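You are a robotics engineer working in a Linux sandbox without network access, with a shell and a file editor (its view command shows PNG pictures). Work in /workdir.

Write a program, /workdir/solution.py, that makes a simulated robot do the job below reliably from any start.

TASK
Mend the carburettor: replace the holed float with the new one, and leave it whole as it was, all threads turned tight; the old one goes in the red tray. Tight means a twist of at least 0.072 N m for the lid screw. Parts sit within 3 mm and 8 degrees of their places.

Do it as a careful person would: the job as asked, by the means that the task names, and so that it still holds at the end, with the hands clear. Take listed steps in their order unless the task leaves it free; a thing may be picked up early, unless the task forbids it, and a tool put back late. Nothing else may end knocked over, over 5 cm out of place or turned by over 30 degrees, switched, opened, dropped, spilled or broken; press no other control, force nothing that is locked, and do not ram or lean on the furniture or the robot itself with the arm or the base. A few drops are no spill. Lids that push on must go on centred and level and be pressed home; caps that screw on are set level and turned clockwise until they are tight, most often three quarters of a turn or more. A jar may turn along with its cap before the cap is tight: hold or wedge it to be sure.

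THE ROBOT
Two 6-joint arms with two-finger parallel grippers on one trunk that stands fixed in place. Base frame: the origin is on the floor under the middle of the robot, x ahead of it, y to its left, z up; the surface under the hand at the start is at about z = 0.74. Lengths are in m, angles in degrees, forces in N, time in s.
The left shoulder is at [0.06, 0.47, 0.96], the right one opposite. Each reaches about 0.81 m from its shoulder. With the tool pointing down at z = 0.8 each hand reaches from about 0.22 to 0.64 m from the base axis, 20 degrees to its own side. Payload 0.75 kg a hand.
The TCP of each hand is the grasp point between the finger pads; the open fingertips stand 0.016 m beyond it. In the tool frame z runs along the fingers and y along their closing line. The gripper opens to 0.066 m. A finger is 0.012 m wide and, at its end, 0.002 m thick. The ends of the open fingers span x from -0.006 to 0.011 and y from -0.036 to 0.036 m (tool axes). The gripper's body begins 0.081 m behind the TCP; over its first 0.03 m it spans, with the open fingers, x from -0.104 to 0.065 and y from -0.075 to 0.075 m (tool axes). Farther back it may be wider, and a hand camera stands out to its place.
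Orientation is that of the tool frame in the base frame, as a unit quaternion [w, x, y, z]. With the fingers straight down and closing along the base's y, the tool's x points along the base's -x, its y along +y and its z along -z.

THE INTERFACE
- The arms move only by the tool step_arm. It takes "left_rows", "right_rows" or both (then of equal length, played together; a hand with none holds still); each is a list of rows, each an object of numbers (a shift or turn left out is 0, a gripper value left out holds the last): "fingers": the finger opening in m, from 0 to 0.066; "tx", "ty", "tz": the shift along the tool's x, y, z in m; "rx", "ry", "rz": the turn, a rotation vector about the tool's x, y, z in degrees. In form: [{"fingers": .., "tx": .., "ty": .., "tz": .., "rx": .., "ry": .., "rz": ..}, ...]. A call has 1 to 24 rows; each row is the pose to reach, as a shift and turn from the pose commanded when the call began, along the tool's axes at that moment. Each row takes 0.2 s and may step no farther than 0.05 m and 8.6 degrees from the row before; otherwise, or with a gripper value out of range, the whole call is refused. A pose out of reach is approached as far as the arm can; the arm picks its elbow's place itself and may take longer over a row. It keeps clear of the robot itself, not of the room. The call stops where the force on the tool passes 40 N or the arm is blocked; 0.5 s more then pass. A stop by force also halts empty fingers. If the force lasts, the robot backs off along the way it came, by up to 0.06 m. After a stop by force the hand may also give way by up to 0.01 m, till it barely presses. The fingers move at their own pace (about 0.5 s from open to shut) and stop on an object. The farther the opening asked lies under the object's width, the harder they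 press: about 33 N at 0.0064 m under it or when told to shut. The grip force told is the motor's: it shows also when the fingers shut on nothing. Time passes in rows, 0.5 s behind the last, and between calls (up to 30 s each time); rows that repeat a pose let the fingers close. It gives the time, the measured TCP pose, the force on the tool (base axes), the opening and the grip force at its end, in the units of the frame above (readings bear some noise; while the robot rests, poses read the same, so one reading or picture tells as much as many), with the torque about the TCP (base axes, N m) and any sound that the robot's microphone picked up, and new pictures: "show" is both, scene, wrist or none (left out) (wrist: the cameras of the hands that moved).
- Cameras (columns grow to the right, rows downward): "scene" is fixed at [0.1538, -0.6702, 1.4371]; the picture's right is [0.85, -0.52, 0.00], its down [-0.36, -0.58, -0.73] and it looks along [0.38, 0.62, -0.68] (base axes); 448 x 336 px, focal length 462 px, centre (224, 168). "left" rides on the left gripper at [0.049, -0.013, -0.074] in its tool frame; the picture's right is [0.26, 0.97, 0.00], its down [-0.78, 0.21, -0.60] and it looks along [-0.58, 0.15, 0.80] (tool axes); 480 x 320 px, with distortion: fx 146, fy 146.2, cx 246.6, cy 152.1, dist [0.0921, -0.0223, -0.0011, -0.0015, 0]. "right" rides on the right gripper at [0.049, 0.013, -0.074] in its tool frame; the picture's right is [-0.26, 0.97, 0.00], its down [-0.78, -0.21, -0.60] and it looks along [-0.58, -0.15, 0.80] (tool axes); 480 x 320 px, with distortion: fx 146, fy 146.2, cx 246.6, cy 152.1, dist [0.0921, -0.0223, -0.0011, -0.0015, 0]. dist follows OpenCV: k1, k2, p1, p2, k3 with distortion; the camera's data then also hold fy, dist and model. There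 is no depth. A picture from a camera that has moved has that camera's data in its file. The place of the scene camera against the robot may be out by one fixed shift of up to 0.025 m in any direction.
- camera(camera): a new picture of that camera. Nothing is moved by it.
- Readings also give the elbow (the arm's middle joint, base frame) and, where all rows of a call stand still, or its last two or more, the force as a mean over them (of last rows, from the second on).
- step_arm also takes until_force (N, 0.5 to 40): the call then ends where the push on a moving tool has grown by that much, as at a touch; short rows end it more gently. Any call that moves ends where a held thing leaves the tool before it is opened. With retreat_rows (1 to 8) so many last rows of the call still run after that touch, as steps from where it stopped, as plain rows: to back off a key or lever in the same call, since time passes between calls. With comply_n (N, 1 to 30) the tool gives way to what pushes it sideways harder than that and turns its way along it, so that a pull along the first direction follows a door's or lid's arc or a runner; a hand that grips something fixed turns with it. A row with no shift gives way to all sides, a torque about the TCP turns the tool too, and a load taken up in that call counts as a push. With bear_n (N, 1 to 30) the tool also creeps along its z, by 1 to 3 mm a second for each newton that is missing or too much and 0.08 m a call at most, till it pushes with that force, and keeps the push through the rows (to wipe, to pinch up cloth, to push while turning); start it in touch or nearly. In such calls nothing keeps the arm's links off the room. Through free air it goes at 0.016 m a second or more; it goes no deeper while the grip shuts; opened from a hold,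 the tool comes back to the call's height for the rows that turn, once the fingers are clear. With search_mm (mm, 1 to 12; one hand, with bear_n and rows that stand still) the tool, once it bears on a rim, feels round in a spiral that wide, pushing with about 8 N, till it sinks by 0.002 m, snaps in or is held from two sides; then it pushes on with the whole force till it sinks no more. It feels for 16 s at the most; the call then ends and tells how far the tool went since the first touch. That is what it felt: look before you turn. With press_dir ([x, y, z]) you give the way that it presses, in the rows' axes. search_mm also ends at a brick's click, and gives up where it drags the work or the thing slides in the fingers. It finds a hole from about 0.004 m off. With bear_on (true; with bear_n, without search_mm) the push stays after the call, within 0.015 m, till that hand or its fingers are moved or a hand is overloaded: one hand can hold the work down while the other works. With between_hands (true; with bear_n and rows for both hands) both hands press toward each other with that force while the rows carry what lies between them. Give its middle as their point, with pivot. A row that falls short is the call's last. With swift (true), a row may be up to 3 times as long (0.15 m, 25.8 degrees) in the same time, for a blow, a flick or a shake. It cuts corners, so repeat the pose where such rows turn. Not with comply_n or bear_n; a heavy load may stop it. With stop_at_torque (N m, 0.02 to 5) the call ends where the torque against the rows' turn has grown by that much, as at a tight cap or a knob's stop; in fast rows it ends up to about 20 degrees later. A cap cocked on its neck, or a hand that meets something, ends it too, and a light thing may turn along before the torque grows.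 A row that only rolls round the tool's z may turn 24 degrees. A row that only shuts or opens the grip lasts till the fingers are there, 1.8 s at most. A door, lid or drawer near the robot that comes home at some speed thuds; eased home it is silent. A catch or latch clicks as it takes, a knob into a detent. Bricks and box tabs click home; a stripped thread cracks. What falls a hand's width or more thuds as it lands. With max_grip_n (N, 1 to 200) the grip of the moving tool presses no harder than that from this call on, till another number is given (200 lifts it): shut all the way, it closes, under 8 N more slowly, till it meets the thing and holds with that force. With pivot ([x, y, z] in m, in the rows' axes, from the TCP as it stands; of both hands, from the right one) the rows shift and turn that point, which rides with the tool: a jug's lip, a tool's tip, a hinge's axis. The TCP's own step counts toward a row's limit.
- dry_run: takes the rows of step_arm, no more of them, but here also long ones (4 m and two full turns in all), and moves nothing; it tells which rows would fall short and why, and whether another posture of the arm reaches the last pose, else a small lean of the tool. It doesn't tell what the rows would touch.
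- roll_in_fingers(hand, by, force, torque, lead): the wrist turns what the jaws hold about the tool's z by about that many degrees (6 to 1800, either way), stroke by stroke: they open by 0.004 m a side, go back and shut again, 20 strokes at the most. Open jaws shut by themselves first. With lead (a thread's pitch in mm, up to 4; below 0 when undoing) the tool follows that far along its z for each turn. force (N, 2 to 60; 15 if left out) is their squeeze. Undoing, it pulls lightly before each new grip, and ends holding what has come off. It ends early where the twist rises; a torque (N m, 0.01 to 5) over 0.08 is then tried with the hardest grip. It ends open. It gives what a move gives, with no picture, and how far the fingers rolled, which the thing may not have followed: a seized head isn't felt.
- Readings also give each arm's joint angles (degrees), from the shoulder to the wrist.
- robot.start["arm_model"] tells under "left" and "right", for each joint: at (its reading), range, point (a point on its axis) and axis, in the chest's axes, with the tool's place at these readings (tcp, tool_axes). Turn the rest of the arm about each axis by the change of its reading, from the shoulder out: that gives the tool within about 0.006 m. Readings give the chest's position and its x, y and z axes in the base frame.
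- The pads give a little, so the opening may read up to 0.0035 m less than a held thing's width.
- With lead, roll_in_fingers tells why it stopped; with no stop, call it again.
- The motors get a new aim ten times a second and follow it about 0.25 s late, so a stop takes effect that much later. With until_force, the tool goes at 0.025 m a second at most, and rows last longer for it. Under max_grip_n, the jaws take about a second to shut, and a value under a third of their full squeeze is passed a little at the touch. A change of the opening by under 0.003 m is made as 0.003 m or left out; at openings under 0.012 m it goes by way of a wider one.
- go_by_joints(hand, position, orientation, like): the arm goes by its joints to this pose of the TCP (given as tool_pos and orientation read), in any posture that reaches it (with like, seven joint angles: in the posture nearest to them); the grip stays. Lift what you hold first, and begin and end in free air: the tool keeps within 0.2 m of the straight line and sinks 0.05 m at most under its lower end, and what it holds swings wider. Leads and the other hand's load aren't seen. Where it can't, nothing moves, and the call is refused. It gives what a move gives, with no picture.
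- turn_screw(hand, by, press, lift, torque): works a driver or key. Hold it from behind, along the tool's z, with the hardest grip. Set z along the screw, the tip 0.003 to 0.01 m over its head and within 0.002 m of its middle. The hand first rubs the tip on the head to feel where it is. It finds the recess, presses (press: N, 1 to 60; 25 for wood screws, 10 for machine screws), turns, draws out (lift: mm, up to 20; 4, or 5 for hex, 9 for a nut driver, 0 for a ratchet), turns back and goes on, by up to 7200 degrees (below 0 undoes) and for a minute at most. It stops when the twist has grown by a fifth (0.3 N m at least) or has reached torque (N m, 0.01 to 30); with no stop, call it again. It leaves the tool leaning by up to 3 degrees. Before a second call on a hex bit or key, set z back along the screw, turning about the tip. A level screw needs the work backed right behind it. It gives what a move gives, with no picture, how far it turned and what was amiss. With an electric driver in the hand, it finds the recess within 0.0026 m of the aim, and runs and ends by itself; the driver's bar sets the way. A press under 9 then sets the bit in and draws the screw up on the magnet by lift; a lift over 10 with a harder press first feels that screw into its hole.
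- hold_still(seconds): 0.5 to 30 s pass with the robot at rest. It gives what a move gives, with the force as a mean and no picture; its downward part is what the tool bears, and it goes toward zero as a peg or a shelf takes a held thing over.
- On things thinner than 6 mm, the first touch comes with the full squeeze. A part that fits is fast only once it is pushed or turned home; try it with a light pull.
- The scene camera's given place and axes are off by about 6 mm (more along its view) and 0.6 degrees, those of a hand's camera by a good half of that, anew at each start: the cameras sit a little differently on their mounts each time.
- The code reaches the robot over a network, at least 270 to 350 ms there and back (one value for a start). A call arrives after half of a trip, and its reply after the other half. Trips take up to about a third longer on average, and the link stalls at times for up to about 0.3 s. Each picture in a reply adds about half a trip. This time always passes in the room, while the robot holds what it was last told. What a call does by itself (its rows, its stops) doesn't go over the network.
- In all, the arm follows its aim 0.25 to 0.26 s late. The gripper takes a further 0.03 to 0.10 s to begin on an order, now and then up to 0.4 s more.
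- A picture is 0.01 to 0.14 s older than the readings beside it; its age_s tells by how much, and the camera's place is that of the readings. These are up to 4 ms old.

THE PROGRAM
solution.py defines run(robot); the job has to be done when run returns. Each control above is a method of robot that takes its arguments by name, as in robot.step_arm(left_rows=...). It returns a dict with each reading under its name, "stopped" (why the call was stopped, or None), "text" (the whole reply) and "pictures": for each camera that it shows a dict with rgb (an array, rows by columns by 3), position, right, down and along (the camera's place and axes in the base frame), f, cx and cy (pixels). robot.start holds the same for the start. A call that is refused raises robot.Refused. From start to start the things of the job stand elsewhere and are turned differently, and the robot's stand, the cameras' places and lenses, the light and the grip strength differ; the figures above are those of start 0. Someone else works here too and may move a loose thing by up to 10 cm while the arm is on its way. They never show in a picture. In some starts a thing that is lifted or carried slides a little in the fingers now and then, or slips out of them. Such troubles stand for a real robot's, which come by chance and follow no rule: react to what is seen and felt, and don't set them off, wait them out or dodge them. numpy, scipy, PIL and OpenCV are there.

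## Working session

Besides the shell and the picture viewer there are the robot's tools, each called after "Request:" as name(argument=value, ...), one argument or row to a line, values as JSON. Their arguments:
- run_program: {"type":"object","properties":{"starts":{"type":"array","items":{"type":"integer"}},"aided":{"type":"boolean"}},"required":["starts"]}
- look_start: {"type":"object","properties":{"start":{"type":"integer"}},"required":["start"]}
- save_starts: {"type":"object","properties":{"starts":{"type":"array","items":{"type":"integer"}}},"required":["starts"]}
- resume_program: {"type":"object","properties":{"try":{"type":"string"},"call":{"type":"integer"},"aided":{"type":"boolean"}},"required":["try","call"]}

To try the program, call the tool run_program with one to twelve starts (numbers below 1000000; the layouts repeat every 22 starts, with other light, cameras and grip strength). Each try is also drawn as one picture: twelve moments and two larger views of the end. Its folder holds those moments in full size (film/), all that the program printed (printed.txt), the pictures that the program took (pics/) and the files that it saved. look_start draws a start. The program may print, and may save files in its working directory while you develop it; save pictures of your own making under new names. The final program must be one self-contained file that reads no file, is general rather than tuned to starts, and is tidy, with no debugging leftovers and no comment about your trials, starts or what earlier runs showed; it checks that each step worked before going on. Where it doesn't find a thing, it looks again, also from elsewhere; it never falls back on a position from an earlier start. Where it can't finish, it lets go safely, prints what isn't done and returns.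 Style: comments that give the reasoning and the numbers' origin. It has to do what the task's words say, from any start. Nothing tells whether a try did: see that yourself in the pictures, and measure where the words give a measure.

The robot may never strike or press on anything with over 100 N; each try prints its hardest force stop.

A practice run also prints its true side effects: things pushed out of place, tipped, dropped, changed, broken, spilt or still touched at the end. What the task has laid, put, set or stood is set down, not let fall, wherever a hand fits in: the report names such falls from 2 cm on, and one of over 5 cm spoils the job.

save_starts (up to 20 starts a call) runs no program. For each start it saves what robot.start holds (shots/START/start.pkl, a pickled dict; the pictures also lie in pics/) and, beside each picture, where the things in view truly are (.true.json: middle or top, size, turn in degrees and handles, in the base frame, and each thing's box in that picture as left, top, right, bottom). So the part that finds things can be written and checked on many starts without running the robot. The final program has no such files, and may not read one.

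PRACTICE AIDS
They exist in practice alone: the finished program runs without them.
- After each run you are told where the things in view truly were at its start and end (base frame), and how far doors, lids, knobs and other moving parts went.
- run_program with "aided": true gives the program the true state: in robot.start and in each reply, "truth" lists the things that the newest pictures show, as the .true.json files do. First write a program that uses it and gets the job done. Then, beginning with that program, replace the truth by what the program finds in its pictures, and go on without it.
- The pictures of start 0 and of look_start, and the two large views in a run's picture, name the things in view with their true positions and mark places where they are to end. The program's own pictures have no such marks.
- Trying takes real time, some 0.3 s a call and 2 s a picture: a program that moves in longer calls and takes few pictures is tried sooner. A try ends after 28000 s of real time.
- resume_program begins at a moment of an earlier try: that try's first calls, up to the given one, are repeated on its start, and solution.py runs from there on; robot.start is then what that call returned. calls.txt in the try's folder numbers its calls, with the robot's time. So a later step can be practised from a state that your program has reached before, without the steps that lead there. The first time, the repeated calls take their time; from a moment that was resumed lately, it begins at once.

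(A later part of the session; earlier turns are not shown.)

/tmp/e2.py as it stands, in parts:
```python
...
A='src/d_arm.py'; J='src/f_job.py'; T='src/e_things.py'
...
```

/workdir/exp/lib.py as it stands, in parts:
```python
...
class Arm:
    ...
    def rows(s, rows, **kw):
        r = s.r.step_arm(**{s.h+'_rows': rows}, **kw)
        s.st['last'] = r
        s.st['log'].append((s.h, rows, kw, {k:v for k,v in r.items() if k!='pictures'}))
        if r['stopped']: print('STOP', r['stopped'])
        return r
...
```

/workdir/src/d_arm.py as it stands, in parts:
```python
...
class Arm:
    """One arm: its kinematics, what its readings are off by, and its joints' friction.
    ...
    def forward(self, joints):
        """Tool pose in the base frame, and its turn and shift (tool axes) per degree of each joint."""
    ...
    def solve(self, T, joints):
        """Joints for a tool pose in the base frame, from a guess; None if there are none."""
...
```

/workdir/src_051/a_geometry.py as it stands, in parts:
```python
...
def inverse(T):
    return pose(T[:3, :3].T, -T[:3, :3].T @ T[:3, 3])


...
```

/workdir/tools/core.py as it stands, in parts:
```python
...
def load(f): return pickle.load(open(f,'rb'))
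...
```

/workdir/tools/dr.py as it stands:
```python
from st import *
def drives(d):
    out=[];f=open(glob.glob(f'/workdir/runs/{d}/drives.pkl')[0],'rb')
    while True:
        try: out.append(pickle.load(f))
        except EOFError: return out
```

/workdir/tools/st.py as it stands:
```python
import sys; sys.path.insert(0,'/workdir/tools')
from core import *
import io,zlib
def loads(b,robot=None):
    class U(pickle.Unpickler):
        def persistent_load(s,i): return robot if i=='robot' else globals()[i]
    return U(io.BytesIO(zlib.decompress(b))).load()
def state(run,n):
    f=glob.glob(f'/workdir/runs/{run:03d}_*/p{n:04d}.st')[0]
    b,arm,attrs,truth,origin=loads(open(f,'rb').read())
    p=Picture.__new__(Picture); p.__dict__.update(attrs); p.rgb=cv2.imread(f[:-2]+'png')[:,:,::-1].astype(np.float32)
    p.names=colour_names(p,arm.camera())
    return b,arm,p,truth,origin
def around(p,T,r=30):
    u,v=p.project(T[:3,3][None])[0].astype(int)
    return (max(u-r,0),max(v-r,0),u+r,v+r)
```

Request:
run_program(
  starts=[1,2,7,19],
  aided=true,
)

```text
start 1: the program crashed; ended at 837 s after 407 calls; force stops 1, the hardest at 40 N; side effects: none; picture: runs/052_start1/film.png
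truly, at the start (base frame, m): new float middle [0.557, 0.128, 0.766], turned -132.0 degrees; float chamber lid middle [0.483, -0.09, 0.821], turned -90.0 degrees; red tray top [0.468, 0.036, 0.744], turned 7.0 degrees; cross screwdriver middle [0.407, -0.251, 0.755], turned 80.0 degrees; screw block middle [0.483, -0.251, 0.746], turned -81.0 degrees; red tray middle [0.468, 0.036, 0.751], turned -173.0 degrees; finned head middle [0.398, -0.45, 0.755], turned -90.0 degrees; new barrel middle [0.556, -0.465, 0.778], turned -90.0 degrees; carburettor leaflet middle [0.752, -0.12, 0.873], turned -74.0 degrees
truly, at the end (base frame, m): new float middle [0.482, -0.091, 0.795], turned -173.0 degrees; float chamber lid middle [0.483, -0.09, 0.821], turned -89.0 degrees; lid screw middle [0.483, -0.059, 0.81], turned 113.0 degrees; lid screw middle [0.479, -0.111, 0.813], turned -169.0 degrees; holed float middle [0.471, 0.042, 0.77], turned -82.0 degrees; red tray top [0.468, 0.036, 0.744], turned 7.0 degrees; screw block middle [0.483, -0.251, 0.746], turned -76.0 degrees; cross screwdriver middle [0.407, -0.251, 0.755], turned 80.0 degrees; red tray middle [0.468, 0.036, 0.751], turned -173.0 degrees; carburettor leaflet middle [0.752, -0.12, 0.873], turned -74.0 degrees; finned head middle [0.398, -0.45, 0.755], turned -90.0 degrees; new barrel middle [0.556, -0.465, 0.778], turned -90.0 degrees
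RR [ 0.  -1.   0.7] true y113 t1
 385    796   peck from [-0.3 -0.3  8.2] to [ 0.  -0.8 -0.5]
 386    798   peck from [ 0.  -0.8  3.5] to [ 0.  -0.7  3.3]
 386    798   > release right
 388    802  ===== 8 put the right screw back
 392    809  look r [  -6.7 -142.9   81.2] yaw 90 lean 0.0 36/46 True corr [-0.1 -0.4 -0.5] 0.2
 392    809  spot True screw block est [   0.3 -161.8    5.3] y-80 t0 ERR [-1.7 -0.8 -0.7] true y-80 t0
 394    812  look r [  -3.8 -141.6   43.4] yaw 90 lean 0.2 41/61 True corr [ 0.  -0.2 -0.5] 0.2
 394    812  spot True screw block est [   0.  -162.1    5.4] y-80 t0 ERR [-2.  -1.1 -0.6] true y-80 t0
 395    815  lowered -2.3 miss [-1.4 -0.9 -2.3]
 395    815  straddle True [-0.9 -1.4  1.4]
 396    816  grip 0.008 32.8 [  -3.7 -142.5   26.9] yaw 90 lean 0.1 [1.8 0.  9.1]
 397    819  > plant right right screw 
 401    826   look r [  0.1 -29.5 136.7] yaw 90 lean 0.5 94/95 True corr [-0.  -0.2 -0.1] 0.1
 403    829   look r [ -0.5 -29.3  95.4] yaw 90 lean 0.2 92/95 True corr [-0.1  0.   0.1] 0.1
 403    829   hold True [2.3 0.4 9.9] right screw est [ -0.8 -31.6  79.1] y-80 t0 ERR [ 0.2 -0.6 -0.9] true y-110 t14
Trying again: the right screw slipped out of the fingers.
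 405    833  > free_hand
 407    837  > plant right right screw 
Traceback (most recent call last):
  File "solution.py", line 1786, in run
    say('=====',k,step[0]); job.persist(*step[1:]); sw_stats()
                            ~~~~~~~~~~~^^^^^^^^^^^
  File "solution.py", line 1187, in persist
    return step(*arguments)
  File "solution.py", line 1568, in put_back
    self.plant(screw.arm, screw, self.bench.lid_hole)
    ~~~~~~~~~~^^^^^^^^^^^^^^^^^^^^^^^^^^^^^^^^^^^^^^^
  File "solution.py", line 1698, in w
    try: return g(s,*a,**k)
                ~^^^^^^^^^^
  File "solution.py", line 1495, in plant
    arm.travel(target(0.045))
               ~~~~~~^^^^^^^
  File "solution.py", line 1484, in target
    return arm.within_reach(self.holding_at(arm, T, -90 * arm.side), apply(screw.hold, (0, 0, -SHANK * MM)))
                            ~~~~~~~~~~~~~~~^^^^^^^^^^^^^^^^^^^^^^^^
  File "solution.py", line 1279, in holding_at
    tool = T @ inverse(arm.held.hold)
                       ^^^^^^^^^^^^^
AttributeError: 'NoneType' object has no attribute 'hold'

start 2: the program ran to its end; ended at 58 s after 30 calls; force stops 0; side effects: none; picture: runs/052_start2/film.png
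truly, at the start (base frame, m): new float middle [0.559, 0.199, 0.766], turned 70.0 degrees; float chamber lid middle [0.483, 0.06, 0.821], turned -90.0 degrees; red tray top [0.344, 0.134, 0.744], turned 107.0 degrees; cross screwdriver middle [0.376, -0.065, 0.755], turned 58.0 degrees; red tray middle [0.344, 0.134, 0.751], turned -73.0 degrees; finned head middle [0.398, -0.3, 0.755], turned -90.0 degrees
truly, at the end (base frame, m): new float middle [0.559, 0.199, 0.766], turned 70.0 degrees; float chamber lid middle [0.483, 0.06, 0.821], turned -90.0 degrees; lid screw middle [0.483, 0.091, 0.806], turned -90.0 degrees; red tray top [0.344, 0.134, 0.744], turned 107.0 degrees; head nut middle [0.326, -0.41, 0.754], turned -90.0 degrees; head nut middle [0.326, -0.457, 0.754], turned -90.0 degrees; brass washer middle [0.378, -0.41, 0.757], turned -90.0 degrees; head nut middle [0.326, -0.504, 0.754], turned -90.0 degrees; finned head middle [0.398, -0.3, 0.755], turned -90.0 degrees; head nut middle [0.326, -0.551, 0.754], turned -90.0 degrees; small parts board middle [0.353, -0.535, 0.751], turned -90.0 degrees; new piston middle [0.483, -0.425, 0.762], turned -90.0 degrees; piston pin middle [0.326, -0.62, 0.756], turned 23.0 degrees; needle bearing middle [0.378, -0.599, 0.759], turned 90.0 degrees; red tray middle [0.344, 0.134, 0.751], turned -73.0 degrees; new spark plug middle [0.377, -0.657, 0.783], turned -90.0 degrees
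r and the parts
   0      0  > park left
   1      3  > calibrate right
   8     12   mount [-2.7 -1.3  1.3] 0.76
   9     12   carb False right [  0.   0. 740.] [0. 0. 0. 0. 0. 0.]
  11     16   carb False right [  0.   0. 740.] [0. 0. 0. 0. 0. 0.]
  13     20   carb True right [478.8  67.9 742. ] [ 0.2 -0.  -0.   1.6 -0.7 -1.9]
  15     24   look r [ -8.6 -44.8 167.7] yaw 101 lean 20.6 132/137 True corr [0.9 0.8 0.2] 0.6
  18     30   look r [ -5.2 -47.1 149.2] yaw 50 lean 21.3 151/153 True corr [-0.  -0.4 -0.1] 0.3
  21     35   look r [-20.8 -60.6 190.5] yaw 11 lean 17.9 132/135 True corr [ 0.3 -0.2 -0. ] 0.0
  23     39  look r [-39.3  19.7 205.5] yaw 56 lean 30.2 101/104 True corr [0.8 0.3 0.5] 0.3
  23     39  spot False red tray
  23     39  spot True new float est [ 76.  138.7  26.4] y43 t0 ERR [-0.  -0.3  0.4] true y70 t0
  23     39  spot True screw block est [155.1 -44.3   5.4] y83 t0 ERR [ 0.1 -0.3 -0.6] true y-97 t0
  25     44  look r [  20.2 -171.4  203.3] yaw 40 lean 7.0 69/69 True corr [-0.9 -0.2 -0.2] 0.1
  25     44  spot False red tray
  25     44  spot False new float
  25     44  spot True screw block est [155.2 -45.3   5.3] y84 t0 ERR [ 0.2 -1.3 -0.7] true y-97 t0
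  27     48  look r [-129.9  -25.3  202.9] yaw 61 lean 6.5 69/75 True corr [-0. -0. -0.] 0.1
  27     48  spot True red tray est [-140.3   76.2   10.4] y-73 t0 ERR [-1.3  2.2 -0.6] true y-73 t0
  27     48  spot False new float
  27     48  spot False screw block
  27     48  ===== 1 take the right screw out
  27     48  > move_aside screw block 
  27     48   free [-125.  -45.    0.]
  27     48  FAILED Failure('the screw block is out of reach')
Traceback (most recent call last):
  File "solution.py", line 1786, in run
    say('=====',k,step[0]); job.persist(*step[1:]); sw_stats()
                            ~~~~~~~~~~~^^^^^^^^^^^
  File "solution.py", line 1187, in persist
    return step(*arguments)
  File "solution.py", line 1545, in take_out
    self.bring_block()
    ~~~~~~~~~~~~~~~~^^
  File "solution.py", line 1522, in bring_block
    self.move_aside(block, [screw.arm for screw in self.bench.screws])
    ~~~~~~~~~~~~~~~^^^^^^^^^^^^^^^^^^^^^^^^^^^^^^^^^^^^^^^^^^^^^^^^^^^
  File "solution.py", line 1698, in w
    try: return g(s,*a,**k)
                ~^^^^^^^^^^
  File "solution.py", line 1384, in move_aside
    raise Failure(f"the {thing.name} is out of reach")
<run_path>.Failure: the screw block is out of reach

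  27     48  > free_hand
  29     53  > park right

start 7: the program ran to its end; ended at 1922 s after 782 calls; force stops 1, the hardest at 40 N; side effects: none; picture: runs/052_start7/film.png
truly, at the start (base frame, m): new float middle [0.617, 0.058, 0.766], turned 25.0 degrees; float chamber lid middle [0.483, -0.09, 0.821], turned -90.0 degrees; red tray top [0.366, 0.056, 0.744], turned 88.0 degrees; red tray middle [0.366, 0.056, 0.751], turned -92.0 degrees; cross screwdriver middle [0.374, -0.161, 0.755], turned 82.0 degrees; screw block middle [0.526, -0.196, 0.746], turned -84.0 degrees
truly, at the end (base frame, m): new float middle [0.482, -0.091, 0.795], turned -15.0 degrees; float chamber lid middle [0.483, -0.09, 0.821], turned -92.0 degrees; holed float middle [0.369, 0.062, 0.77], turned -72.0 degrees; red tray top [0.366, 0.056, 0.744], turned 88.0 degrees; finned head middle [0.398, -0.45, 0.755], turned -90.0 degrees; head nut middle [0.326, -0.56, 0.754], turned -90.0 degrees; head nut middle [0.326, -0.607, 0.754], turned -90.0 degrees; cross screwdriver middle [0.374, -0.161, 0.755], turned 82.0 degrees; brass washer middle [0.378, -0.607, 0.757], turned -90.0 degrees; head nut middle [0.326, -0.654, 0.754], turned -90.0 degrees; brass washer middle [0.378, -0.654, 0.757], turned -90.0 degrees; new barrel middle [0.556, -0.465, 0.778], turned -90.0 degrees; head nut middle [0.326, -0.701, 0.754], turned -90.0 degrees; small parts board middle [0.353, -0.685, 0.751], turned -90.0 degrees; brass washer middle [0.378, -0.701, 0.757], turned -90.0 degrees; screw block middle [0.526, -0.198, 0.746], turned -86.0 degrees
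[0.9 2.4] z [2.  2.2 2.4 6.2] tilt [0.6 1.3]
 625   1440     sw shut 54 ok 54 xy [0.9 1.6] z [1.9 2.1 2.3 2.4] tilt [0.5 0.8]
 625   1440  ===== 10 tighten the left screw
 629   1447  look r [ -1.3  36.4 116.3] yaw 90 lean 0.2 154/157 True corr [ 0.1  0.4 -0.3] 0.1
 631   1450  look r [ -0.9  36.1 100.5] yaw 90 lean 0.3 154/159 True corr [-0.1 -0.3  0.4] 0.1
 631   1450  lift 3.6 expected 3.5 left screw est [ 0.  31.  69.9] y0 t0 ERR [ 0.   0.  -0.1] true y117 t0
 631   1450  > wind right left screw -1 18
 634   1457   lowered -1.2 miss [-0.9 -0.7 -1.2]
 634   1457   straddle True [-0.8 -1.   2.5]
 674   1564  look r [  1.5  34.6 101.3] yaw 90 lean 0.3 156/159 True corr [ 0.2 -0.1  0. ] 0.3
 674   1564  lift 0.2 expected 0.4 left screw est [ 0.  31.  66.5] y0 t0 ERR [ 0.   0.  -0.5] true y-9 t0
 674   1564  > wind right left screw -1 8
 680   1574   lowered -1.3 miss [ 1.2  0.7 -1.3]
 680   1574   straddle True [0.8 1.3 2.4]
 683   1582   sw False 87 [2.9 4.2 6. ] 0.9 0.0132
 686   1589   sw False 87 [0.2 3.2 1.8] 0.2 0.0141
 699   1619     wound 24.1 left screw est [ 0.  31.  66.3] y0 t0 ERR [0.  0.  0.3] true y117 t0
 714   1684  sw False 88 [2.6 1.8 5.5] 0.4 0.0141
 717   1694  sw False 87 [3.3 2.8 5.8] 0.8 0.0139
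 722   1714  sw False 87 [3.5 4.6 6. ] 1.0 0.0139
 729   1744  sw False 87 [2.9 4.6 5.9] 0.9 0.0143
 738   1780  sw False 87 [2.6 2.8 5.9] 0.6 0.0132
 741   1791  sw False 87 [2.1 2.7 5.4] 0.6 0.0141
 746   1810  sw False 88 [3.2 2.9 6.1] 1.1 0.0141
 747   1812  sw False 0 [2.6 2.4 5.9] 0.4 0.0137
 751   1818  look r [  2.1  34.5 104.6] yaw 90 lean 0.6 155/162 True corr [-0.  -0.1  0.1] 0.2
 751   1818  lift -0.2 expected 0.0 left screw est [ 0.  31.  66.1] y0 t0 ERR [0.  0.  0.1] true y107 t0
 754   1824  lowered -1.7 miss [ 0.3 -0.7 -1.7]
 754   1824  straddle True [-0.7  0.4  2. ]
 755   1826  sw False 44 [1.5 4.5 5.8] 0.9 0.0139
 758   1838  sw False 88 [0.8 2.5 1.8] 0.2 0.0143
 761   1849  sw False 88 [2.8 3.3 5.8] 0.6 0.0141
 766   1868  sw False 88 [0.  4.9 5.6] 0.8 0.0139
 778   1910  look r [  0.5  35.4 108.1] yaw 90 lean 0.6 154/163 True corr [0.2 0.  0. ] 0.2
 778   1910  lift -0.3 expected 0.0 left screw est [ 0. 31. 66.] y0 t0 ERR [ 0.  0. -0.] true y103 t0
 778   1910     sw open 68 ok 54 xy [1.5 4.3] z [1.5 1.8 5.8 6.1] tilt [0.7 1.3]
 778   1910     sw shut 54 ok 53 xy [0.6 1.5] z [1.6 1.9 2.  2. ] tilt [0.7 1. ]
 778   1910  ===== 11 put the screw block back
 778   1910  DONE
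 778   1910  > free_hand
 780   1915  > park right

start 19: the program ran to its end; ended at 1488 s after 665 calls; force stops 0; side effects: none; picture: runs/052_start19/film.png
truly, at the start (base frame, m): new float middle [0.476, 0.184, 0.766], turned -13.0 degrees; float chamber lid middle [0.433, 0.01, 0.821], turned -90.0 degrees; lid screw middle [0.433, 0.041, 0.806], turned -90.0 degrees; lid screw middle [0.433, -0.021, 0.806], turned -90.0 degrees; red tray top [0.36, 0.15, 0.744], turned 68.0 degrees; red tray middle [0.36, 0.15, 0.751], turned -112.0 degrees; cross screwdriver middle [0.343, -0.144, 0.755], turned 34.0 degrees; screw block middle [0.492, -0.153, 0.746], turned -118.0 degrees; finned head middle [0.348, -0.35, 0.755], turned -90.0 degrees
truly, at the end (base frame, m): float chamber lid middle [0.433, 0.01, 0.821], turned -92.0 degrees; lid screw middle [0.433, 0.041, 0.806], turned 9.0 degrees; lid screw middle [0.433, -0.021, 0.806], turned 40.0 degrees; holed float middle [0.364, 0.144, 0.77], turned -90.0 degrees; red tray top [0.36, 0.15, 0.744], turned 68.0 degrees; head nut middle [0.276, -0.46, 0.754], turned -90.0 degrees; brass washer middle [0.328, -0.46, 0.757], turned -90.0 degrees; finned head middle [0.348, -0.35, 0.755], turned -90.0 degrees; head nut middle [0.276, -0.507, 0.754], turned -90.0 degrees; brass washer middle [0.328, -0.507, 0.757], turned -90.0 degrees; head nut middle [0.276, -0.554, 0.754], turned -90.0 degrees; brass washer middle [0.328, -0.554, 0.757], turned -90.0 degrees; new piston middle [0.433, -0.475, 0.762], turned -90.0 degrees; head nut middle [0.276, -0.601, 0.754], turned -90.0 degrees; small parts board middle [0.303, -0.585, 0.751], turned -90.0 degrees; brass washer middle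 [0.328, -0.601, 0.757], turned -90.0 degrees
t
 552   1188  look l [ -0.4  28.8 118.5] yaw -90 lean 0.8 101/114 True corr [-0.  -0.1 -0.1] 0.1
 554   1191  look l [-0.2 29.8 93.1] yaw -90 lean 1.0 100/109 True corr [ 0.1 -0.3  0.2] 0.1
 554   1191  lift 2.9 expected 3.5 left screw est [ 0.  31.  69.2] y0 t0 ERR [ 0.   0.  -0.8] true y19 t0
 554   1191  > wind left left screw -1 15
 555   1193   sw False 44 [-3.2  4.7  2. ] 1.6 0.0137
 566   1224   sw False 89 [2.8 1.  1.8] 1.0 0.0137
 567   1226   sw False 1 [2.6 0.9 1.8] 0.9 0.0137
 571   1232   look l [ -0.2  27.1 102.1] yaw -90 lean 0.3 103/117 True corr [-0.1 -0.1 -0. ] 0.1
 571   1232   lift 2.3 expected 2.0 left screw est [ 0.  31.  68.6] y0 t0 ERR [ 0.   0.  -0.4] true y-57 t0
 572   1236   lowered -1.9 miss [-3.6  1.5 -1.9]
 572   1236   straddle True [-1.6  3.7  1.8]
 596   1301  look l [ -0.5  27.6 101.7] yaw -91 lean 0.3 104/114 True corr [-0.4  0.4  0.1] 0.2
 596   1301  lift 0.1 expected 0.6 left screw est [ 0.  31.  66.4] y0 t0 ERR [ 0.   0.  -1.6] true y170 t0
 596   1301  > wind left left screw -1 8
 597   1305   lowered -1.7 miss [-1.1  0.3 -1.7]
 597   1305   straddle True [-0.3  1.1  2. ]
 604   1324   sw False 87 [ 1.5 -2.   6.2] 1.3 0.0137
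 615   1352     wound 32.9 left screw est [ 0.  31.  66.3] y0 t0 ERR [0.  0.  0.3] true y14 t0
 631   1416  look l [  0.1  27.3 105.1] yaw -90 lean 0.2 98/118 True corr [ 0.  -0.1  0.1] 0.1
 631   1416  lift -1.0 expected 0.0 left screw est [ 0.  31.  65.3] y0 t0 ERR [ 0.   0.  -0.7] true y9 t0
 631   1416     sw open 33 ok 29 xy [1.3 2.4] z [1.6 1.9 3.5 6.2] tilt [0.7 1.6]
 631   1416     sw shut 29 ok 28 xy [0.7 2. ] z [1.5 1.8 2.5 2.7] tilt [0.5 0.8]
 631   1416  ===== 11 put the screw block back
 631   1416  > pick right screw block 0
 631   1416   > park left
 636   1430   look r [-110.2  -19.8   89.3] yaw -2 lean 0.7 107/119 True corr [ 0.1 -0.2  0. ] 0.1
 636   1430   spot True screw block est [-114.2  -16.8    6. ] y-1 t0 ERR [-0.2  1.2  0. ] true y179 t0
 638   1433   look r [-111.2  -18.1   45.7] yaw -1 lean 0.2 125/161 True corr [0.2 0.4 0.4] 0.1
 638   1433   spot True screw block est [-113.5  -17.1    5.3] y-1 t0 ERR [ 0.5  0.9 -0.7] true y179 t0
 650   1450   unsettled 4 [-0.8  1.2 -3.5] [-0.5 -0.3 -0.2]
 651   1451   grip 0.0314 33.0 [-110.8  -17.7   17.5] yaw -1 lean 0.3 [ 2.6  0.  10.7]
 655   1463  > set_down right  61.472502067233926
 659   1473   lowered 3.5 miss [2.4 4.  3.4]
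 659   1473   > release right
 661   1477  DONE
 661   1477  > free_hand
 663   1480  > park right
```

```bash
cd /workdir; grep -n '=====\|!!\|Trying\|sw open\|sw shut\|unsettled' runs/052_start1/printed.txt runs/052_start7/printed.txt runs/052_start19/printed.txt | cut -c1-190 | sed 's/runs.052_//; s/.printed.txt//'; tail -8 runs/052_start1/calls.txt | cut -c1-400
```

```text
start1:1:   0      0  ===== 0 find the carburettor and the parts
start1:21:  23     38  ===== 1 take the right screw out
start1:53: 114    243     sw open 29 ok 25 xy [1.1 2.5] z [2.5 3.1 3.8 4.8] tilt [1.3 1.9]
start1:54: 114    243     sw shut 25 ok 25 xy [0.5 1.1] z [2.4 3.  3.5 3.9] tilt [0.6 1.2]
start1:55: 114    243  ===== 2 take the left screw out
start1:88: 213    481     sw open 36 ok 32 xy [1.7 2.5] z [1.8 2.2 2.4 2.5] tilt [0.7 1.5]
start1:89: 213    481     sw shut 32 ok 31 xy [1.  2.2] z [2.1 2.4 2.6 3.2] tilt [0.7 1.1]
start1:90: 213    481  ===== 3 lift the lid off
start1:96: 228    503    unsettled 10 [-1.1  0.7 -6. ] [-0.4 -0.7 -0.2]
start1:97: 233    510    unsettled 4 [-2.8 -2.2 -6.3] [ 0.7 -0.8 -0. ]
start1:106: 243    532  ===== 4 put the holed float in the red tray
start1:117: 263    571     !! None stopped in row 1 (right hand): the force on the tool passed its limit at 40 N (the readings are from after the stop); the commanded po
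start1:118: 264    573  ===== 5 put the new float in the chamber
start1:133: 298    629    unsettled 10 [ 0.2 -0.2 -2.2] [-0.   0.2  0. ]
start1:150: 325    688   unsettled 4 [-0.2  0.2 -2.1] [ 0.  -0.   0.3]
start1:160: 344    722  ===== 6 put the lid back on
start1:176: 366    761  ===== 7 put the left screw back
start1:191: 388    802  ===== 8 put the right screw back
start1:203:Trying again: the right screw slipped out of the fingers.
start1:212:    say('=====',k,step[0]); job.persist(*step[1:]); sw_stats()
start7:1:   0      0  ===== 0 find the carburettor and the parts
start7:35:  35     62  ===== 1 take the right screw out
start7:59: 111    246     sw open 24 ok 24 xy [1.1 1.7] z [1.9 2.2 2.5 3.9] tilt [1.  1.4]
start7:60: 111    246     sw shut 24 ok 24 xy [0.5 0.9] z [1.9 2.2 2.5 3. ] tilt [0.7 1. ]
start7:61: 111    246  ===== 2 take the left screw out
start7:103: 233    530     sw open 38 ok 31 xy [1.5 2.8] z [1.5 1.9 2.  2.2] tilt [0.6 1.4]
start7:104: 233    530     sw shut 31 ok 26 xy [1.2 4. ] z [1.7 2.  2.2 2.2] tilt [0.8 1.4]
start7:105: 233    530  ===== 3 lift the lid off
start7:119: 254    572      !! None stopped in row 1 (right hand): the force on the tool passed its limit at 40 N (the readings are from after the stop); the commanded p
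start7:120: 255    575  ===== 4 put the holed float in the red tray
start7:124: 267    595   unsettled 4 [ 0.6  0.1 -1.2] [-0.1  0.   0. ]
start7:132: 279    622  ===== 5 put the new float in the chamber
start7:147: 316    687    unsettled 4 [ 1.8 -1.   0.6] [ 0.   0.3 -0. ]
start7:162: 340    741   unsettled 4 [ 0.1  0.2 -1.3] [0.4 0.2 0.3]
start7:172: 357    773  ===== 6 put the lid back on
start7:188: 379    813  ===== 7 put the left screw back
start7:200: 411    865   unsettled 15 [ 0.2  0.1 -0.1] [ 0.1 -0.   0. ]
start7:204: 430    891   unsettled 15 [ 0.3 -0.1  1.6] [-0.   0.1  0.2]
start7:208: 449    917   unsettled 15 [ 0.4  0.8 -1.7] [-0.2  0.3  0.3]
start7:212: 453    926  ===== 8 put the right screw back
start7:227: 479    971  ===== 9 tighten the right screw
start7:255: 625   1440     sw open 60 ok 54 xy [0.9 2.4] z [2.  2.2 2.4 6.2] tilt [0.6 1.3]
start7:256: 625   1440     sw shut 54 ok 54 xy [0.9 1.6] z [1.9 2.1 2.3 2.4] tilt [0.5 0.8]
start7:257: 625   1440  ===== 10 tighten the left screw
start7:290: 778   1910     sw open 68 ok 54 xy [1.5 4.3] z [1.5 1.8 5.8 6.1] tilt [0.7 1.3]
start7:291: 778   1910     sw shut 54 ok 53 xy [0.6 1.5] z [1.6 1.9 2.  2. ] tilt [0.7 1. ]
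start7:292: 778   1910  ===== 11 put the screw block back
start19:1:   0      0  ===== 0 find the carburettor and the parts
start19:21:  23     39  ===== 1 take the right screw out
start19:29:  35     60    unsettled 4 [-2.1 -0.9 -3.7] [ 0.3 -0.7  0.1]
start19:65: 149    315     sw open 30 ok 28 xy [1.7 2.2] z [1.7 1.9 2.3 4.5] tilt [0.5 0.9]
start19:66: 149    315     sw shut 28 ok 28 xy [1.4 2.1] z [1.7 2.1 2.6 3.5] tilt [0.6 1. ]
start19:67: 149    315  ===== 2 take the left screw out
start19:104: 277    617     sw open 33 ok 30 xy [1.4 2.3] z [1.9 2.1 2.4 9. ] tilt [1.  1.6]
start19:105: 277    617     sw shut 30 ok 30 xy [1.1 1.3] z [1.8 2.1 2.2 2.4] tilt [0.4 0.8]
start19:106: 277    617  ===== 3 lift the lid off
start19:112: 291    640    unsettled 4 [ 1.7 -1.2  3.4] [ 0.1  0.4 -0.1]
start19:121: 301    662  ===== 4 put the holed float in the red tray
start19:132: 322    706  ===== 5 put the new float in the chamber
start19:147: 351    758  ===== 6 put the lid back on
start19:163: 378    804  ===== 7 put the left screw back
start19:178: 400    843  ===== 8 put the right screw back
start19:194: 427    894  ===== 9 tighten the right screw
start19:228: 547   1174     sw open 41 ok 34 xy [1.4 2.7] z [2.  2.3 3.3 6.1] tilt [0.9 1.9]
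start19:229: 547   1174     sw shut 34 ok 26 xy [0.5 3. ] z [1.8 2.1 2.2 3.1] tilt [0.6 1.1]
start19:230: 547   1174  ===== 10 tighten the left screw
start19:252: 631   1416     sw open 33 ok 29 xy [1.3 2.4] z [1.6 1.9 3.5 6.2] tilt [0.7 1.6]
start19:253: 631   1416     sw shut 29 ok 28 xy [0.7 2. ] z [1.5 1.8 2.5 2.7] tilt [0.5 0.8]
start19:254: 631   1416  ===== 11 put the screw block back
start19:261: 650   1450   unsettled 4 [-0.8  1.2 -3.5] [-0.5 -0.3 -0.2]
400 826.0 s step_arm
401 826.3 s camera
402 829.2 s step_arm
403 829.5 s camera
404 831.0 s step_arm
405 833.2 s step_arm
406 834.6 s step_arm
407 836.9 s step_arm
```

```bash
cd /workdir; sed -n '90,160p' runs/052_start1/printed.txt | cut -c1-330; sed -n '105,120p' runs/052_start7/printed.txt | cut -c1-330; cat > /tmp/a.py <<'EOF'
from dr import *
np.set_printoptions(precision=2,suppress=True,linewidth=200)
def sh(run,ns):
  for d in drives(run):
    if d['n'] in ns: print(d['n'],d['hand'],'j',d['j'][:3],'lead',d['lead'][:3],'path',d['path'][-1][:3],'gone',d['gone'][:3],'T0',d['T0'][:3,3]*1000,'T1',d['T1'][:3,3]*1000,'f',d['f'],d['stop'] and 'STOP',len(d['path']))
sh('052_start1',range(258,266)); sh('052_start1',range(400,406));sh('052_start7',range(249,256))
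EOF
PYTHONPATH=tools python /tmp/a.py
```

```text
 213    481  ===== 3 lift the lid off
 213    481  > move_aside lid 
 213    481   free [-120.  -15.    4.]
 213    481   > pick right lid 0
 216    487    look r [  0.3   3.3 167.4] yaw 90 lean 0.7 166/169 True corr [ 0.2 -0.   0. ] 0.1
 218    490    look r [  0.1   5.1 118.2] yaw 90 lean 0.2 185/187 True corr [ 0.2  0.1 -0.2] 0.1
 228    503    unsettled 10 [-1.1  0.7 -6. ] [-0.4 -0.7 -0.2]
 233    510    unsettled 4 [-2.8 -2.2 -6.3] [ 0.7 -0.8 -0. ]
 234    512    grip 0.0218 33.6 [ 0.2 -1.5 88.1] yaw 90 lean 0.6 [-1.6  0.   7. ]
 235    515   > set_aside right 
 235    515    free [-120.  -15.    4.]
 239    521    look r [-120.6  -15.   149.8] yaw 90 lean 1.0 103/116 True corr [-0.6 -0.1 -0.2] 0.2
 239    521    free [-120.  -15.    4.]
 239    521    > set_down right  90.0
 241    528     lowered 0.8 miss [ 1.7 -1.4  0.8]
 241    528     > release right
 243    532  ===== 4 put the holed float in the red tray
 243    532  > pick right holed float 18
 247    539   look r [ -1.    0.8 154.3] yaw 41 lean 18.4 164/168 True corr [-0.1  0.4 -0.2] 0.1
 249    542   look r [  0.1  -0.3 107.4] yaw 41 lean 18.2 178/186 True corr [-0.2  0.5 -0.7] 0.1
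 253    549   grip 0.0104 33.6 [ 0.2 -0.5 79.2] yaw 41 lean 18.0 [2.6 0.  8.8]
 254    552  > put_in_tray right
 258    559   look r [-16.1 128.5 125. ] yaw 51 lean 17.0 86/106 True corr [-0.4  0.2  0.4] 0.2
 258    559   spot True red tray est [-14.8 126.3   8.3] y6 t0 ERR [ 0.2  0.3 -2.7] true y-173 t0
 258    559   > set_down right  50.81795765213328
 262    570    lowered 4.9 miss [ 8.4 -0.5  2.1]
 262    570    > release right
 263    571     !! None stopped in row 1 (right hand): the force on the tool passed its limit at 40 N (the readings are from after the stop); the commanded pose is now the measured one
 264    573  ===== 5 put the new float in the chamber
 264    573  > move_aside new float 
 264    573   free [-185.   60.    0.]
 264    573   > pick left new float 6
 264    573    > park right
 267    583    > calibrate left
 274    593     mount [ 1.6  0.2 -0.7] 0.89
 275    593     carb True left [ 481.9 -102.4  742.4] [ 0.1  0.1  0.1  0.7 -0.4 -1.1]
 277    597     look l [-21.8  58.9 159.8] yaw -102 lean 25.7 110/151 True corr [ 0.9 -1.4  0.1] 0.4
 280    602     look l [ -2.4  52.  136.4] yaw -52 lean 22.0 142/163 True corr [ 2.6 -1.7  1.5] 1.0
 283    608     look l [-22.7  72.6 173. ] yaw -13 lean 19.4 123/144 True corr [-0.4  0.1 -0.2] 0.2
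 286    613    look l [ 75.4 220.4 121.1] yaw -36 lean 5.6 42/66 True corr [-0.6  0.   0. ] 0.1
 286    613    spot True new float est [ 76.  218.4  26. ] y42 t0 ERR [ 2.   0.4 -0. ] true y-132 t0
 288    616    look l [ 77.  218.7  75.7] yaw -35 lean 5.7 0/1 False corr [0. 0. 0.] 0.0
 288    616    spot True new float est [ 75.3 219.   26.4] y42 t0 ERR [1.3 1.  0.4] true y-132 t0
 298    629    unsettled 10 [ 0.2 -0.2 -2.2] [-0.   0.2  0. ]
 301    634    grip 0.0104 33.1 [ 77.5 218.1  51. ] yaw -36 lean 6.3 [ 3.3  0.  10.2]
 302    638   > set_aside left 
 302    638    free [-180.   60.    0.]
 305    644    look l [-176.3   59.5  166. ] yaw -66 lean 6.3 31/35 True corr [ 0.4 -0.2  0.4] 0.2
 305    644    free [-130.   85.    0.]
 307    647    look l [-130.6   83.1  165.4] yaw -60 lean 6.3 21/34 False corr [0. 0. 0.] 0.0
 307    647    free [-130.   85.    0.]
 307    647    > set_down left  -59.7031023103234
 311    658     lowered 1.9 miss [4.4 0.  1.3]
 311    658     > release left
 313    663  > pick right new float 0
 313    663   > park left
 318    677   look r [-126.5   81.8  121.8] yaw 57 lean 0.1 109/126 True corr [0.1 0.4 0. ] 0.1
 318    677   spot True new float est [-126.4   77.6   25.2] y17 t0 ERR [ 0.6  0.6 -0.8] true y-158 t0
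 320    680   look r [-126.    78.3   73.6] yaw 57 lean 0.5 106/124 True corr [-0.1  0.2 -0.3] 0.2
 320    680   spot True new float est [-127.   77.   27.] y16 t0 ERR [-0.  0.  1.] true y-158 t0
 325    688   unsettled 4 [-0.2  0.2 -2.1] [ 0.  -0.   0.3]
 326    689   grip 0.0104 33.3 [-126.3   77.3   48.1] yaw 57 lean 0.5 [0.6 0.  7.1]
 327    693  > fit_in right  0.034 41.31097957086627
 331    699   look r [ -0.1   0.2 133.9] yaw 41 lean 0.8 124/132 True corr [-0. -0. -0.] 0.1
 331    699   hold True [-0.9  0.   6.6] new float est [  0.3   0.9 113.3] y1 t0 ERR [1.3 1.9 0.3] true y-173 t1
 333    702   look r [  0.2  -1.  117.6] yaw 41 lean 0.6 134/138 True corr [ 0.3  0.2 -0. ] 0.0
 333    702   hold True [-2.1  0.1  6.5] new float est [ 1.2  0.  97.1] y1 t3 ERR [2.2 2.  1.1] true y-173 t0
 341    715   lowered -3.0 miss [ 0.4 -0.2 -3. ]
 342    718   lowered 0.8 miss [0.2 0.2 0.8]
 342    718   > release right
 344    722  ===== 6 put the lid back on
 233    530  ===== 3 lift the lid off
 233    530  > move_aside lid 
 233    530   free [ -35. -125.    4.]
 233    530   > pick right lid 0
 236    535    look r [  1.    1.6 173.4] yaw 90 lean 0.8 161/165 True corr [-0.1 -0.  -0.2] 0.1
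 238    538    look r [  0.5   1.3 118.6] yaw 90 lean 0.3 179/184 True corr [ 0.1  0.4 -0. ] 0.1
 244    549    grip 0.0227 24.2 [ 0.1  3.  91. ] yaw 90 lean 0.2 [ 3.  0. 10.]
 245    552   > set_aside right 
 245    552    free [ -35. -125.    4.]
 249    559    look r [ -35.1 -121.4  150.2] yaw 90 lean 0.8 35/41 True corr [-0.1 -0.1 -0.3] 0.1
 249    559    free [ -35. -125.    4.]
 249    559    > set_down right  90.0
 253    571     lowered 2.4 miss [4.  6.2 2.1]
 253    571     > release right
 254    572      !! None stopped in row 1 (right hand): the force on the tool passed its limit at 40 N (the readings are from after the stop); the commanded pose is now the measured one
 255    575  ===== 4 put the holed float in the red trayTraceback (most recent call last):
  File "/tmp/a.py", line 1, in <module>
    from dr import *
  File "/workdir/tools/dr.py", line 1, in <module>
    from st import *
  File "/workdir/tools/st.py", line 2, in <module>
    from core import *
  File "/workdir/tools/core.py", line 3, in <module>
    exec(compile(open(f).read(),f,'exec'),globals())
    ~~~~^^^^^^^^^^^^^^^^^^^^^^^^^^^^^^^^^^^^^^^^^^^^
  File "/workdir/src/a_geometry.py", line 4, in <module>
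    import cv2
ModuleNotFoundError: No module named 'cv2'
```

```bash
cd /workdir; echo $PYTHONPATH; printf '#!/bin/bash\ncd /workdir; PYTHONPATH=/workdir/tools:$PYTHONPATH exec python "$@"\n' > py; chmod +x py; cat >> /tmp/a.py <<'EOF'
sh('052_start1',range(217,236))
EOF
./py /tmp/a.py
```

```text
259 right j [50.  60.2 29.8] lead [ 0.14 -2.68  0.52] path [-0.27  1.02 10.2 ] gone [-0.2  2.   9.7] T0 [-16.12 128.5  125.02] T1 [-14.97 126.66  54.25] f [2.9, 3.8, 9.7] None 10
260 right j [49.8 62.2 39.5] lead [-0.33 -0.31  0.52] path [0.02 0.29 1.19] gone [-0.1  0.   0.4] T0 [-14.97 126.66  54.25] T1 [-12.13 130.04  53.47] f [1.6, 1.5, 18.2] None 6
261 right j [49.7 62.2 39.9] lead [0.14 0.93 1.35] path [0.01 0.56 0.77] gone [0.1 0.1 0.1] T0 [-12.13 130.04  53.47] T1 [-11.25 131.61  53.54] f [2.8, 2.5, 17.3] None 8
262 right j [49.8 62.3 40. ] lead [0.04 1.22 1.19] path [-0.03  0.88  0.58] gone [ 0.  -0.1  0.1] T0 [-11.25 131.61  53.54] T1 [-10.82 131.96  53.34] f [-6.9, -8.4, 20.4] None 9
264 right j [49.8 62.7 39.9] lead [-0.3   1.59  0.97] path [ 0.   -1.97 -0.94] gone [ 0.  -3.4 -1.1] T0 [-11.08 130.99  49.76] T1 [ -6.77 137.24  93.39] f [-0.3, -1.5, -3.9] None 9
265 right j [49.8 59.3 38.8] lead [-0.01  0.68 -0.33] path [ -0.01  -1.44 -10.88] gone [ 0.  -4.1 -9.6] T0 [ -6.77 137.24  93.39] T1 [ -6.15 137.91 187.69] f [-9.9, -11.7, -2.0] None 6
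400 right j [38.1 43.3 52.5] lead [ 0.33  0.66 -0.41] path [0.09 1.14 3.42] gone [0.2 1.6 2.7] T0 [ -0.06 -30.21 165.44] T1 [  0.08 -29.31 136.83] f [2.1, 0.5, 2.5] None 5
402 right j [38.3 44.9 55.2] lead [0.29 0.29 0.52] path [-0.01  1.88  3.93] gone [0.  2.  4.3] T0 [  0.07 -29.46 136.75] T1 [ -0.38 -29.35  95.29] f [1.1, 0.6, 2.4] None 8
404 right j [38.3 46.9 59.5] lead [-0.1   0.5   0.16] path [0. 0. 0.] gone [0.  0.1 0. ] T0 [ -0.46 -29.33  95.41] T1 [ -0.09 -28.71  94.69] f [-1.6, 0.5, 1.2] None 2
250 right j [34.3 26.  86.2] lead [0.43 0.68 0.35] path [ 0.09 10.68  4.48] gone [ 0.1 10.8  4.8] T0 [ -35.15 -121.43  150.24] T1 [ -37.62 -122.25   41.56] f [-1.7, -1.6, 0.3] None 14
251 right j [34.4 36.8 91. ] lead [0.27 0.61 0.28] path [-0.09  1.97 -0.1 ] gone [-0.1  1.  -0.6] T0 [ -37.62 -122.25   41.56] T1 [ -29.43 -119.22   35.86] f [-7.7, -4.4, 14.5] None 9
252 right j [34.3 37.8 90.4] lead [-0.22  1.62  0.03] path [0.15 1.3  0.55] gone [ 0.  -0.1  0.3] T0 [ -29.43 -119.22   35.86] T1 [ -29.21 -118.85   35.05] f [-5.1, -4.7, 18.1] None 8
253 right j [34.3 37.7 90.7] lead [0.43 2.04 0.75] path [0.1  1.71 0.27] gone [0.  0.4 0.1] T0 [ -29.21 -118.85   35.05] T1 [ -28.87 -118.1    31.36] f [-1.2, -2.9, 16.0] None 9
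255 right j [34.3 38.7 90.9] lead [0.37 1.99 0.67] path [-0.   -2.95 -0.24] gone [-0.1 -4.6 -1. ] T0 [ -30.9  -119.3    26.38] T1 [ -22.14 -114.27   68.53] f [0.4, 0.7, -4.1] None 8
217 right j [41.  50.5 38.8] lead [-0.07 -0.07  0.52] path [-0.31  0.42  8.27] gone [0.  0.9 7.6] T0 [  0.28   3.3  167.37] T1 [ -0.11   4.95 118.38] f [1.1, 2.0, 1.3] None 8
219 right j [41.  51.4 46.4] lead [-0.64  0.17  0.52] path [-0.19  0.    0.68] gone [0.  0.1 0.3] T0 [  0.1    5.07 118.23] T1 [ -1.51   5.01 115.27] f [0.1, 0.8, 2.6] None 2
220 right j [41.  51.5 46.7] lead [-0.66 -0.14  0.52] path [-0.17 -0.4   0.98] gone [0.  0.1 1.1] T0 [ -1.51   5.01 115.27] T1 [ -2.57   3.65 109.72] f [6.6, 6.3, 1.0] None 2
221 right j [41.  51.6 47.8] lead [-0.69 -1.12  0.5 ] path [-0.21 -0.34  0.  ] gone [-0.2  0.   0. ] T0 [ -2.57   3.65 109.72] T1 [ -1.57   1.67 109.44] f [4.9, 4.5, -0.5] None 2
222 right j [40.8 51.6 47.8] lead [-0.33 -1.21 -0.06] path [ 0.   -0.37  0.  ] gone [0.  0.  0.1] T0 [ -1.57   1.67 109.44] T1 [ -1.08   1.67 108.87] f [3.0, 2.2, -0.9] None 2
223 right j [40.8 51.6 47.9] lead [ 0.   -1.24 -0.13] path [ 0.   -0.41  0.  ] gone [0. 0. 0.] T0 [ -1.08   1.67 108.87] T1 [ -0.18   0.6  109.06] f [3.0, 2.2, -1.2] None 2
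224 right j [40.8 51.6 47.9] lead [ 0.01 -1.3   0.05] path [ 0.  -0.4  0. ] gone [0. 0. 0.] T0 [ -0.18   0.6  109.06] T1 [ -0.09   0.5  109.08] f [2.6, 2.9, -1.3] None 2
225 right j [40.8 51.6 47.9] lead [-0.01 -1.28  0.  ] path [ 0.  -0.4  0. ] gone [0. 0. 0.] T0 [ -0.09   0.5  109.08] T1 [ -0.23   1.97 109.1 ] f [8.8, 8.3, -0.8] None 2
226 right j [40.8 51.6 47.9] lead [-0.02 -1.24 -0.06] path [ 0.   -0.39  0.  ] gone [0.  0.  0.2] T0 [ -0.23   1.97 109.1 ] T1 [ -0.29   2.3  108.2 ] f [9.4, 8.7, -1.2] None 2
227 right j [40.8 51.6 48.1] lead [ 0.01 -1.31 -0.11] path [ 0.   -0.47  0.  ] gone [0. 0. 0.] T0 [ -0.29   2.3  108.2 ] T1 [ -1.76  -1.76 107.83] f [-3.2, -2.5, -1.8] None 2
228 right j [40.8 51.6 48.1] lead [ 0.02 -1.37 -0.05] path [ 0.  -0.5  0. ] gone [0. 0. 0.] T0 [ -1.76  -1.76 107.83] T1 [  0.74   0.8  108.03] f [8.3, 7.4, -0.2] None 2
229 right j [40.8 51.6 48.1] lead [-0.03 -1.37  0.01] path [-0.14  0.84  1.48] gone [-0.1  1.5  1.4] T0 [  0.74   0.8  108.03] T1 [-1.34  1.02 85.58] f [0.6, -0.3, 6.7] None 8
230 right j [40.7 53.1 49.5] lead [-0.33  0.01  0.52] path [ 0.   -0.52  0.  ] gone [0.  0.  0.1] T0 [-1.34  1.02 85.58] T1 [ 0.09  1.61 85.62] f [2.3, 3.1, -2.0] None 2
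231 right j [40.7 53.1 49.6] lead [-0.01 -1.18 -0.03] path [ 0.   -0.52  0.  ] gone [0. 0. 0.] T0 [ 0.09  1.61 85.62] T1 [-0.22  1.31 85.62] f [9.1, 6.6, -1.8] None 2
232 right j [40.7 53.1 49.6] lead [ 0.   -1.4   0.02] path [ 0.   -0.52  0.  ] gone [ 0.  -0.2  0.2] T0 [-0.22  1.31 85.62] T1 [-0.53  0.74 85.44] f [8.9, 8.4, -1.9] None 2
233 right j [40.7 52.9 49.8] lead [ 0.01 -0.68 -0.25] path [ 0.   -0.53  0.  ] gone [ 0.  -0.1  0.2] T0 [-0.53  0.74 85.44] T1 [-2.31 -0.89 85.74] f [3.7, 3.1, -3.2] None 2
235 right j [40.5 52.6 50. ] lead [ 0.02 -0.68 -0.2 ] path [ 0.23 -2.52 -4.65] gone [ 0.5 -2.  -4.8] T0 [ 0.18 -1.53 88.06] T1 [ -3.73   2.64 133.2 ] f [3.2, 2.9, -3.3] None 13
```

```bash
cd /workdir; cat > /tmp/a.py <<'EOF'
from dr import *
np.set_printoptions(precision=2,suppress=True,linewidth=200)
class R: pass
r=R(); r.start=load('shots/0/start.pkl'); A={h:Arm(r,h) for h in('right','left')}
for run in ['052_start1','052_start7','052_start19','048_start18','048_start44']:
  try: D=drives(run)
  except Exception as e: continue
  for hand in('right','left'):
    arm=A[hand]; aim=None; rows=[]; seg=0
    for d in D:
        if d['hand']!=hand: continue
        if aim is None: aim=arm.forward(d['j'])[0]
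        aim=aim@inverse(arm.forward(d['j']+d['lead'])[0])@arm.forward(d['j']+d['path'][-1]+d['leads'][-1])[0]
        q=d['j']+d['gone']
        if d['stop']: break
        qa=arm.solve(aim,q)
        if qa is None or d['touch'] or len(d['path'])<3: continue
        last=d['path'][-1]-d['path'][-2]
        sh=np.radians(q[1]); el=np.radians(q[1]+q[2])
        T,S=arm.forward(q); lever=(T[:3,:3]@S[3:])[2]*180/np.pi
        rows.append(np.r_[qa-q,np.sign(last)*(np.abs(d['gone'])>.7)*(np.sign(last)==np.sign(d['gone'])),lever,q])
    a=np.array(rows)
    if len(a)<15: continue
    for j in(0,1,2,4):
        b=a[a[:,6+j]!=0]; s=b[:,6+j]; L=np.abs(b[:,12+j])
        X=np.c_[np.ones(len(b)),L,s,s*L] if j in(1,2) else np.c_[np.ones(len(b)),s]
        c=np.linalg.lstsq(X,b[:,j],rcond=None)[0]
        print(run,hand,j,len(b),'coef',c,'rms',np.std(b[:,j]-X@c).round(2),'lever',L.min().round(2),L.max().round(2))
EOF
./py /tmp/a.py
```

```text
052_start1 right 0 24 coef [0.05 0.21] rms 0.4 lever 0.0 0.0
052_start1 right 1 87 coef [ 5.87 -9.9   1.21 -1.04] rms 1.6 lever 0.2 0.66
052_start1 right 2 89 coef [-2.67 12.12  0.65 -1.28] rms 1.22 lever 0.24 0.38
052_start1 right 4 98 coef [-0.02  0.04] rms 1.0 lever 0.0 0.08
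052_start1 left 0 8 coef [-0.01  0.29] rms 0.11 lever 0.0 0.0
052_start1 left 1 14 coef [ 3.39 -8.12  2.36 -2.53] rms 0.28 lever 0.21 0.66
052_start1 left 2 17 coef [-3.14 14.46 -0.86  2.22] rms 0.88 lever 0.3 0.39
052_start1 left 4 16 coef [-1.11 -0.08] rms 0.69 lever 0.0 0.09
052_start7 right 0 26 coef [ 0.71 -0.1 ] rms 1.23 lever 0.0 0.0
052_start7 right 1 88 coef [ 5.32 -7.12  0.13  0.56] rms 2.57 lever 0.21 0.63
052_start7 right 2 99 coef [ -6.23   9.72   3.92 -10.96] rms 5.11 lever 0.24 0.38
052_start7 right 4 106 coef [2.92 0.23] rms 3.95 lever 0.0 0.08
052_start7 left 0 7 coef [0.16 0.39] rms 0.08 lever 0.0 0.0
052_start7 left 1 14 coef [ 3.74 -8.77  2.77 -3.25] rms 0.43 lever 0.21 0.69
052_start7 left 2 15 coef [-23.46  68.5   14.63 -38.29] rms 0.92 lever 0.3 0.4
052_start7 left 4 15 coef [-1.38  0.27] rms 0.86 lever 0.0 0.11
052_start19 right 0 19 coef [0.11 0.27] rms 0.12 lever 0.0 0.0
052_start19 right 1 55 coef [  5.84 -12.22   4.97  -7.75] rms 0.45 lever 0.2 0.6
052_start19 right 2 62 coef [-3.01 14.09  1.08 -3.48] rms 1.26 lever 0.26 0.33
052_start19 right 4 65 coef [-0.77  0.06] rms 0.76 lever 0.0 0.08
052_start19 left 0 18 coef [ 0.12 -0.07] rms 0.7 lever 0.0 0.0
052_start19 left 1 58 coef [ 1.69 -0.42 -1.53  4.23] rms 2.6 lever 0.21 0.6
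052_start19 left 2 73 coef [-18.7   49.85  14.28 -43.77] rms 5.45 lever 0.24 0.33
052_start19 left 4 72 coef [2.75 0.56] rms 3.6 lever 0.0 0.04
```

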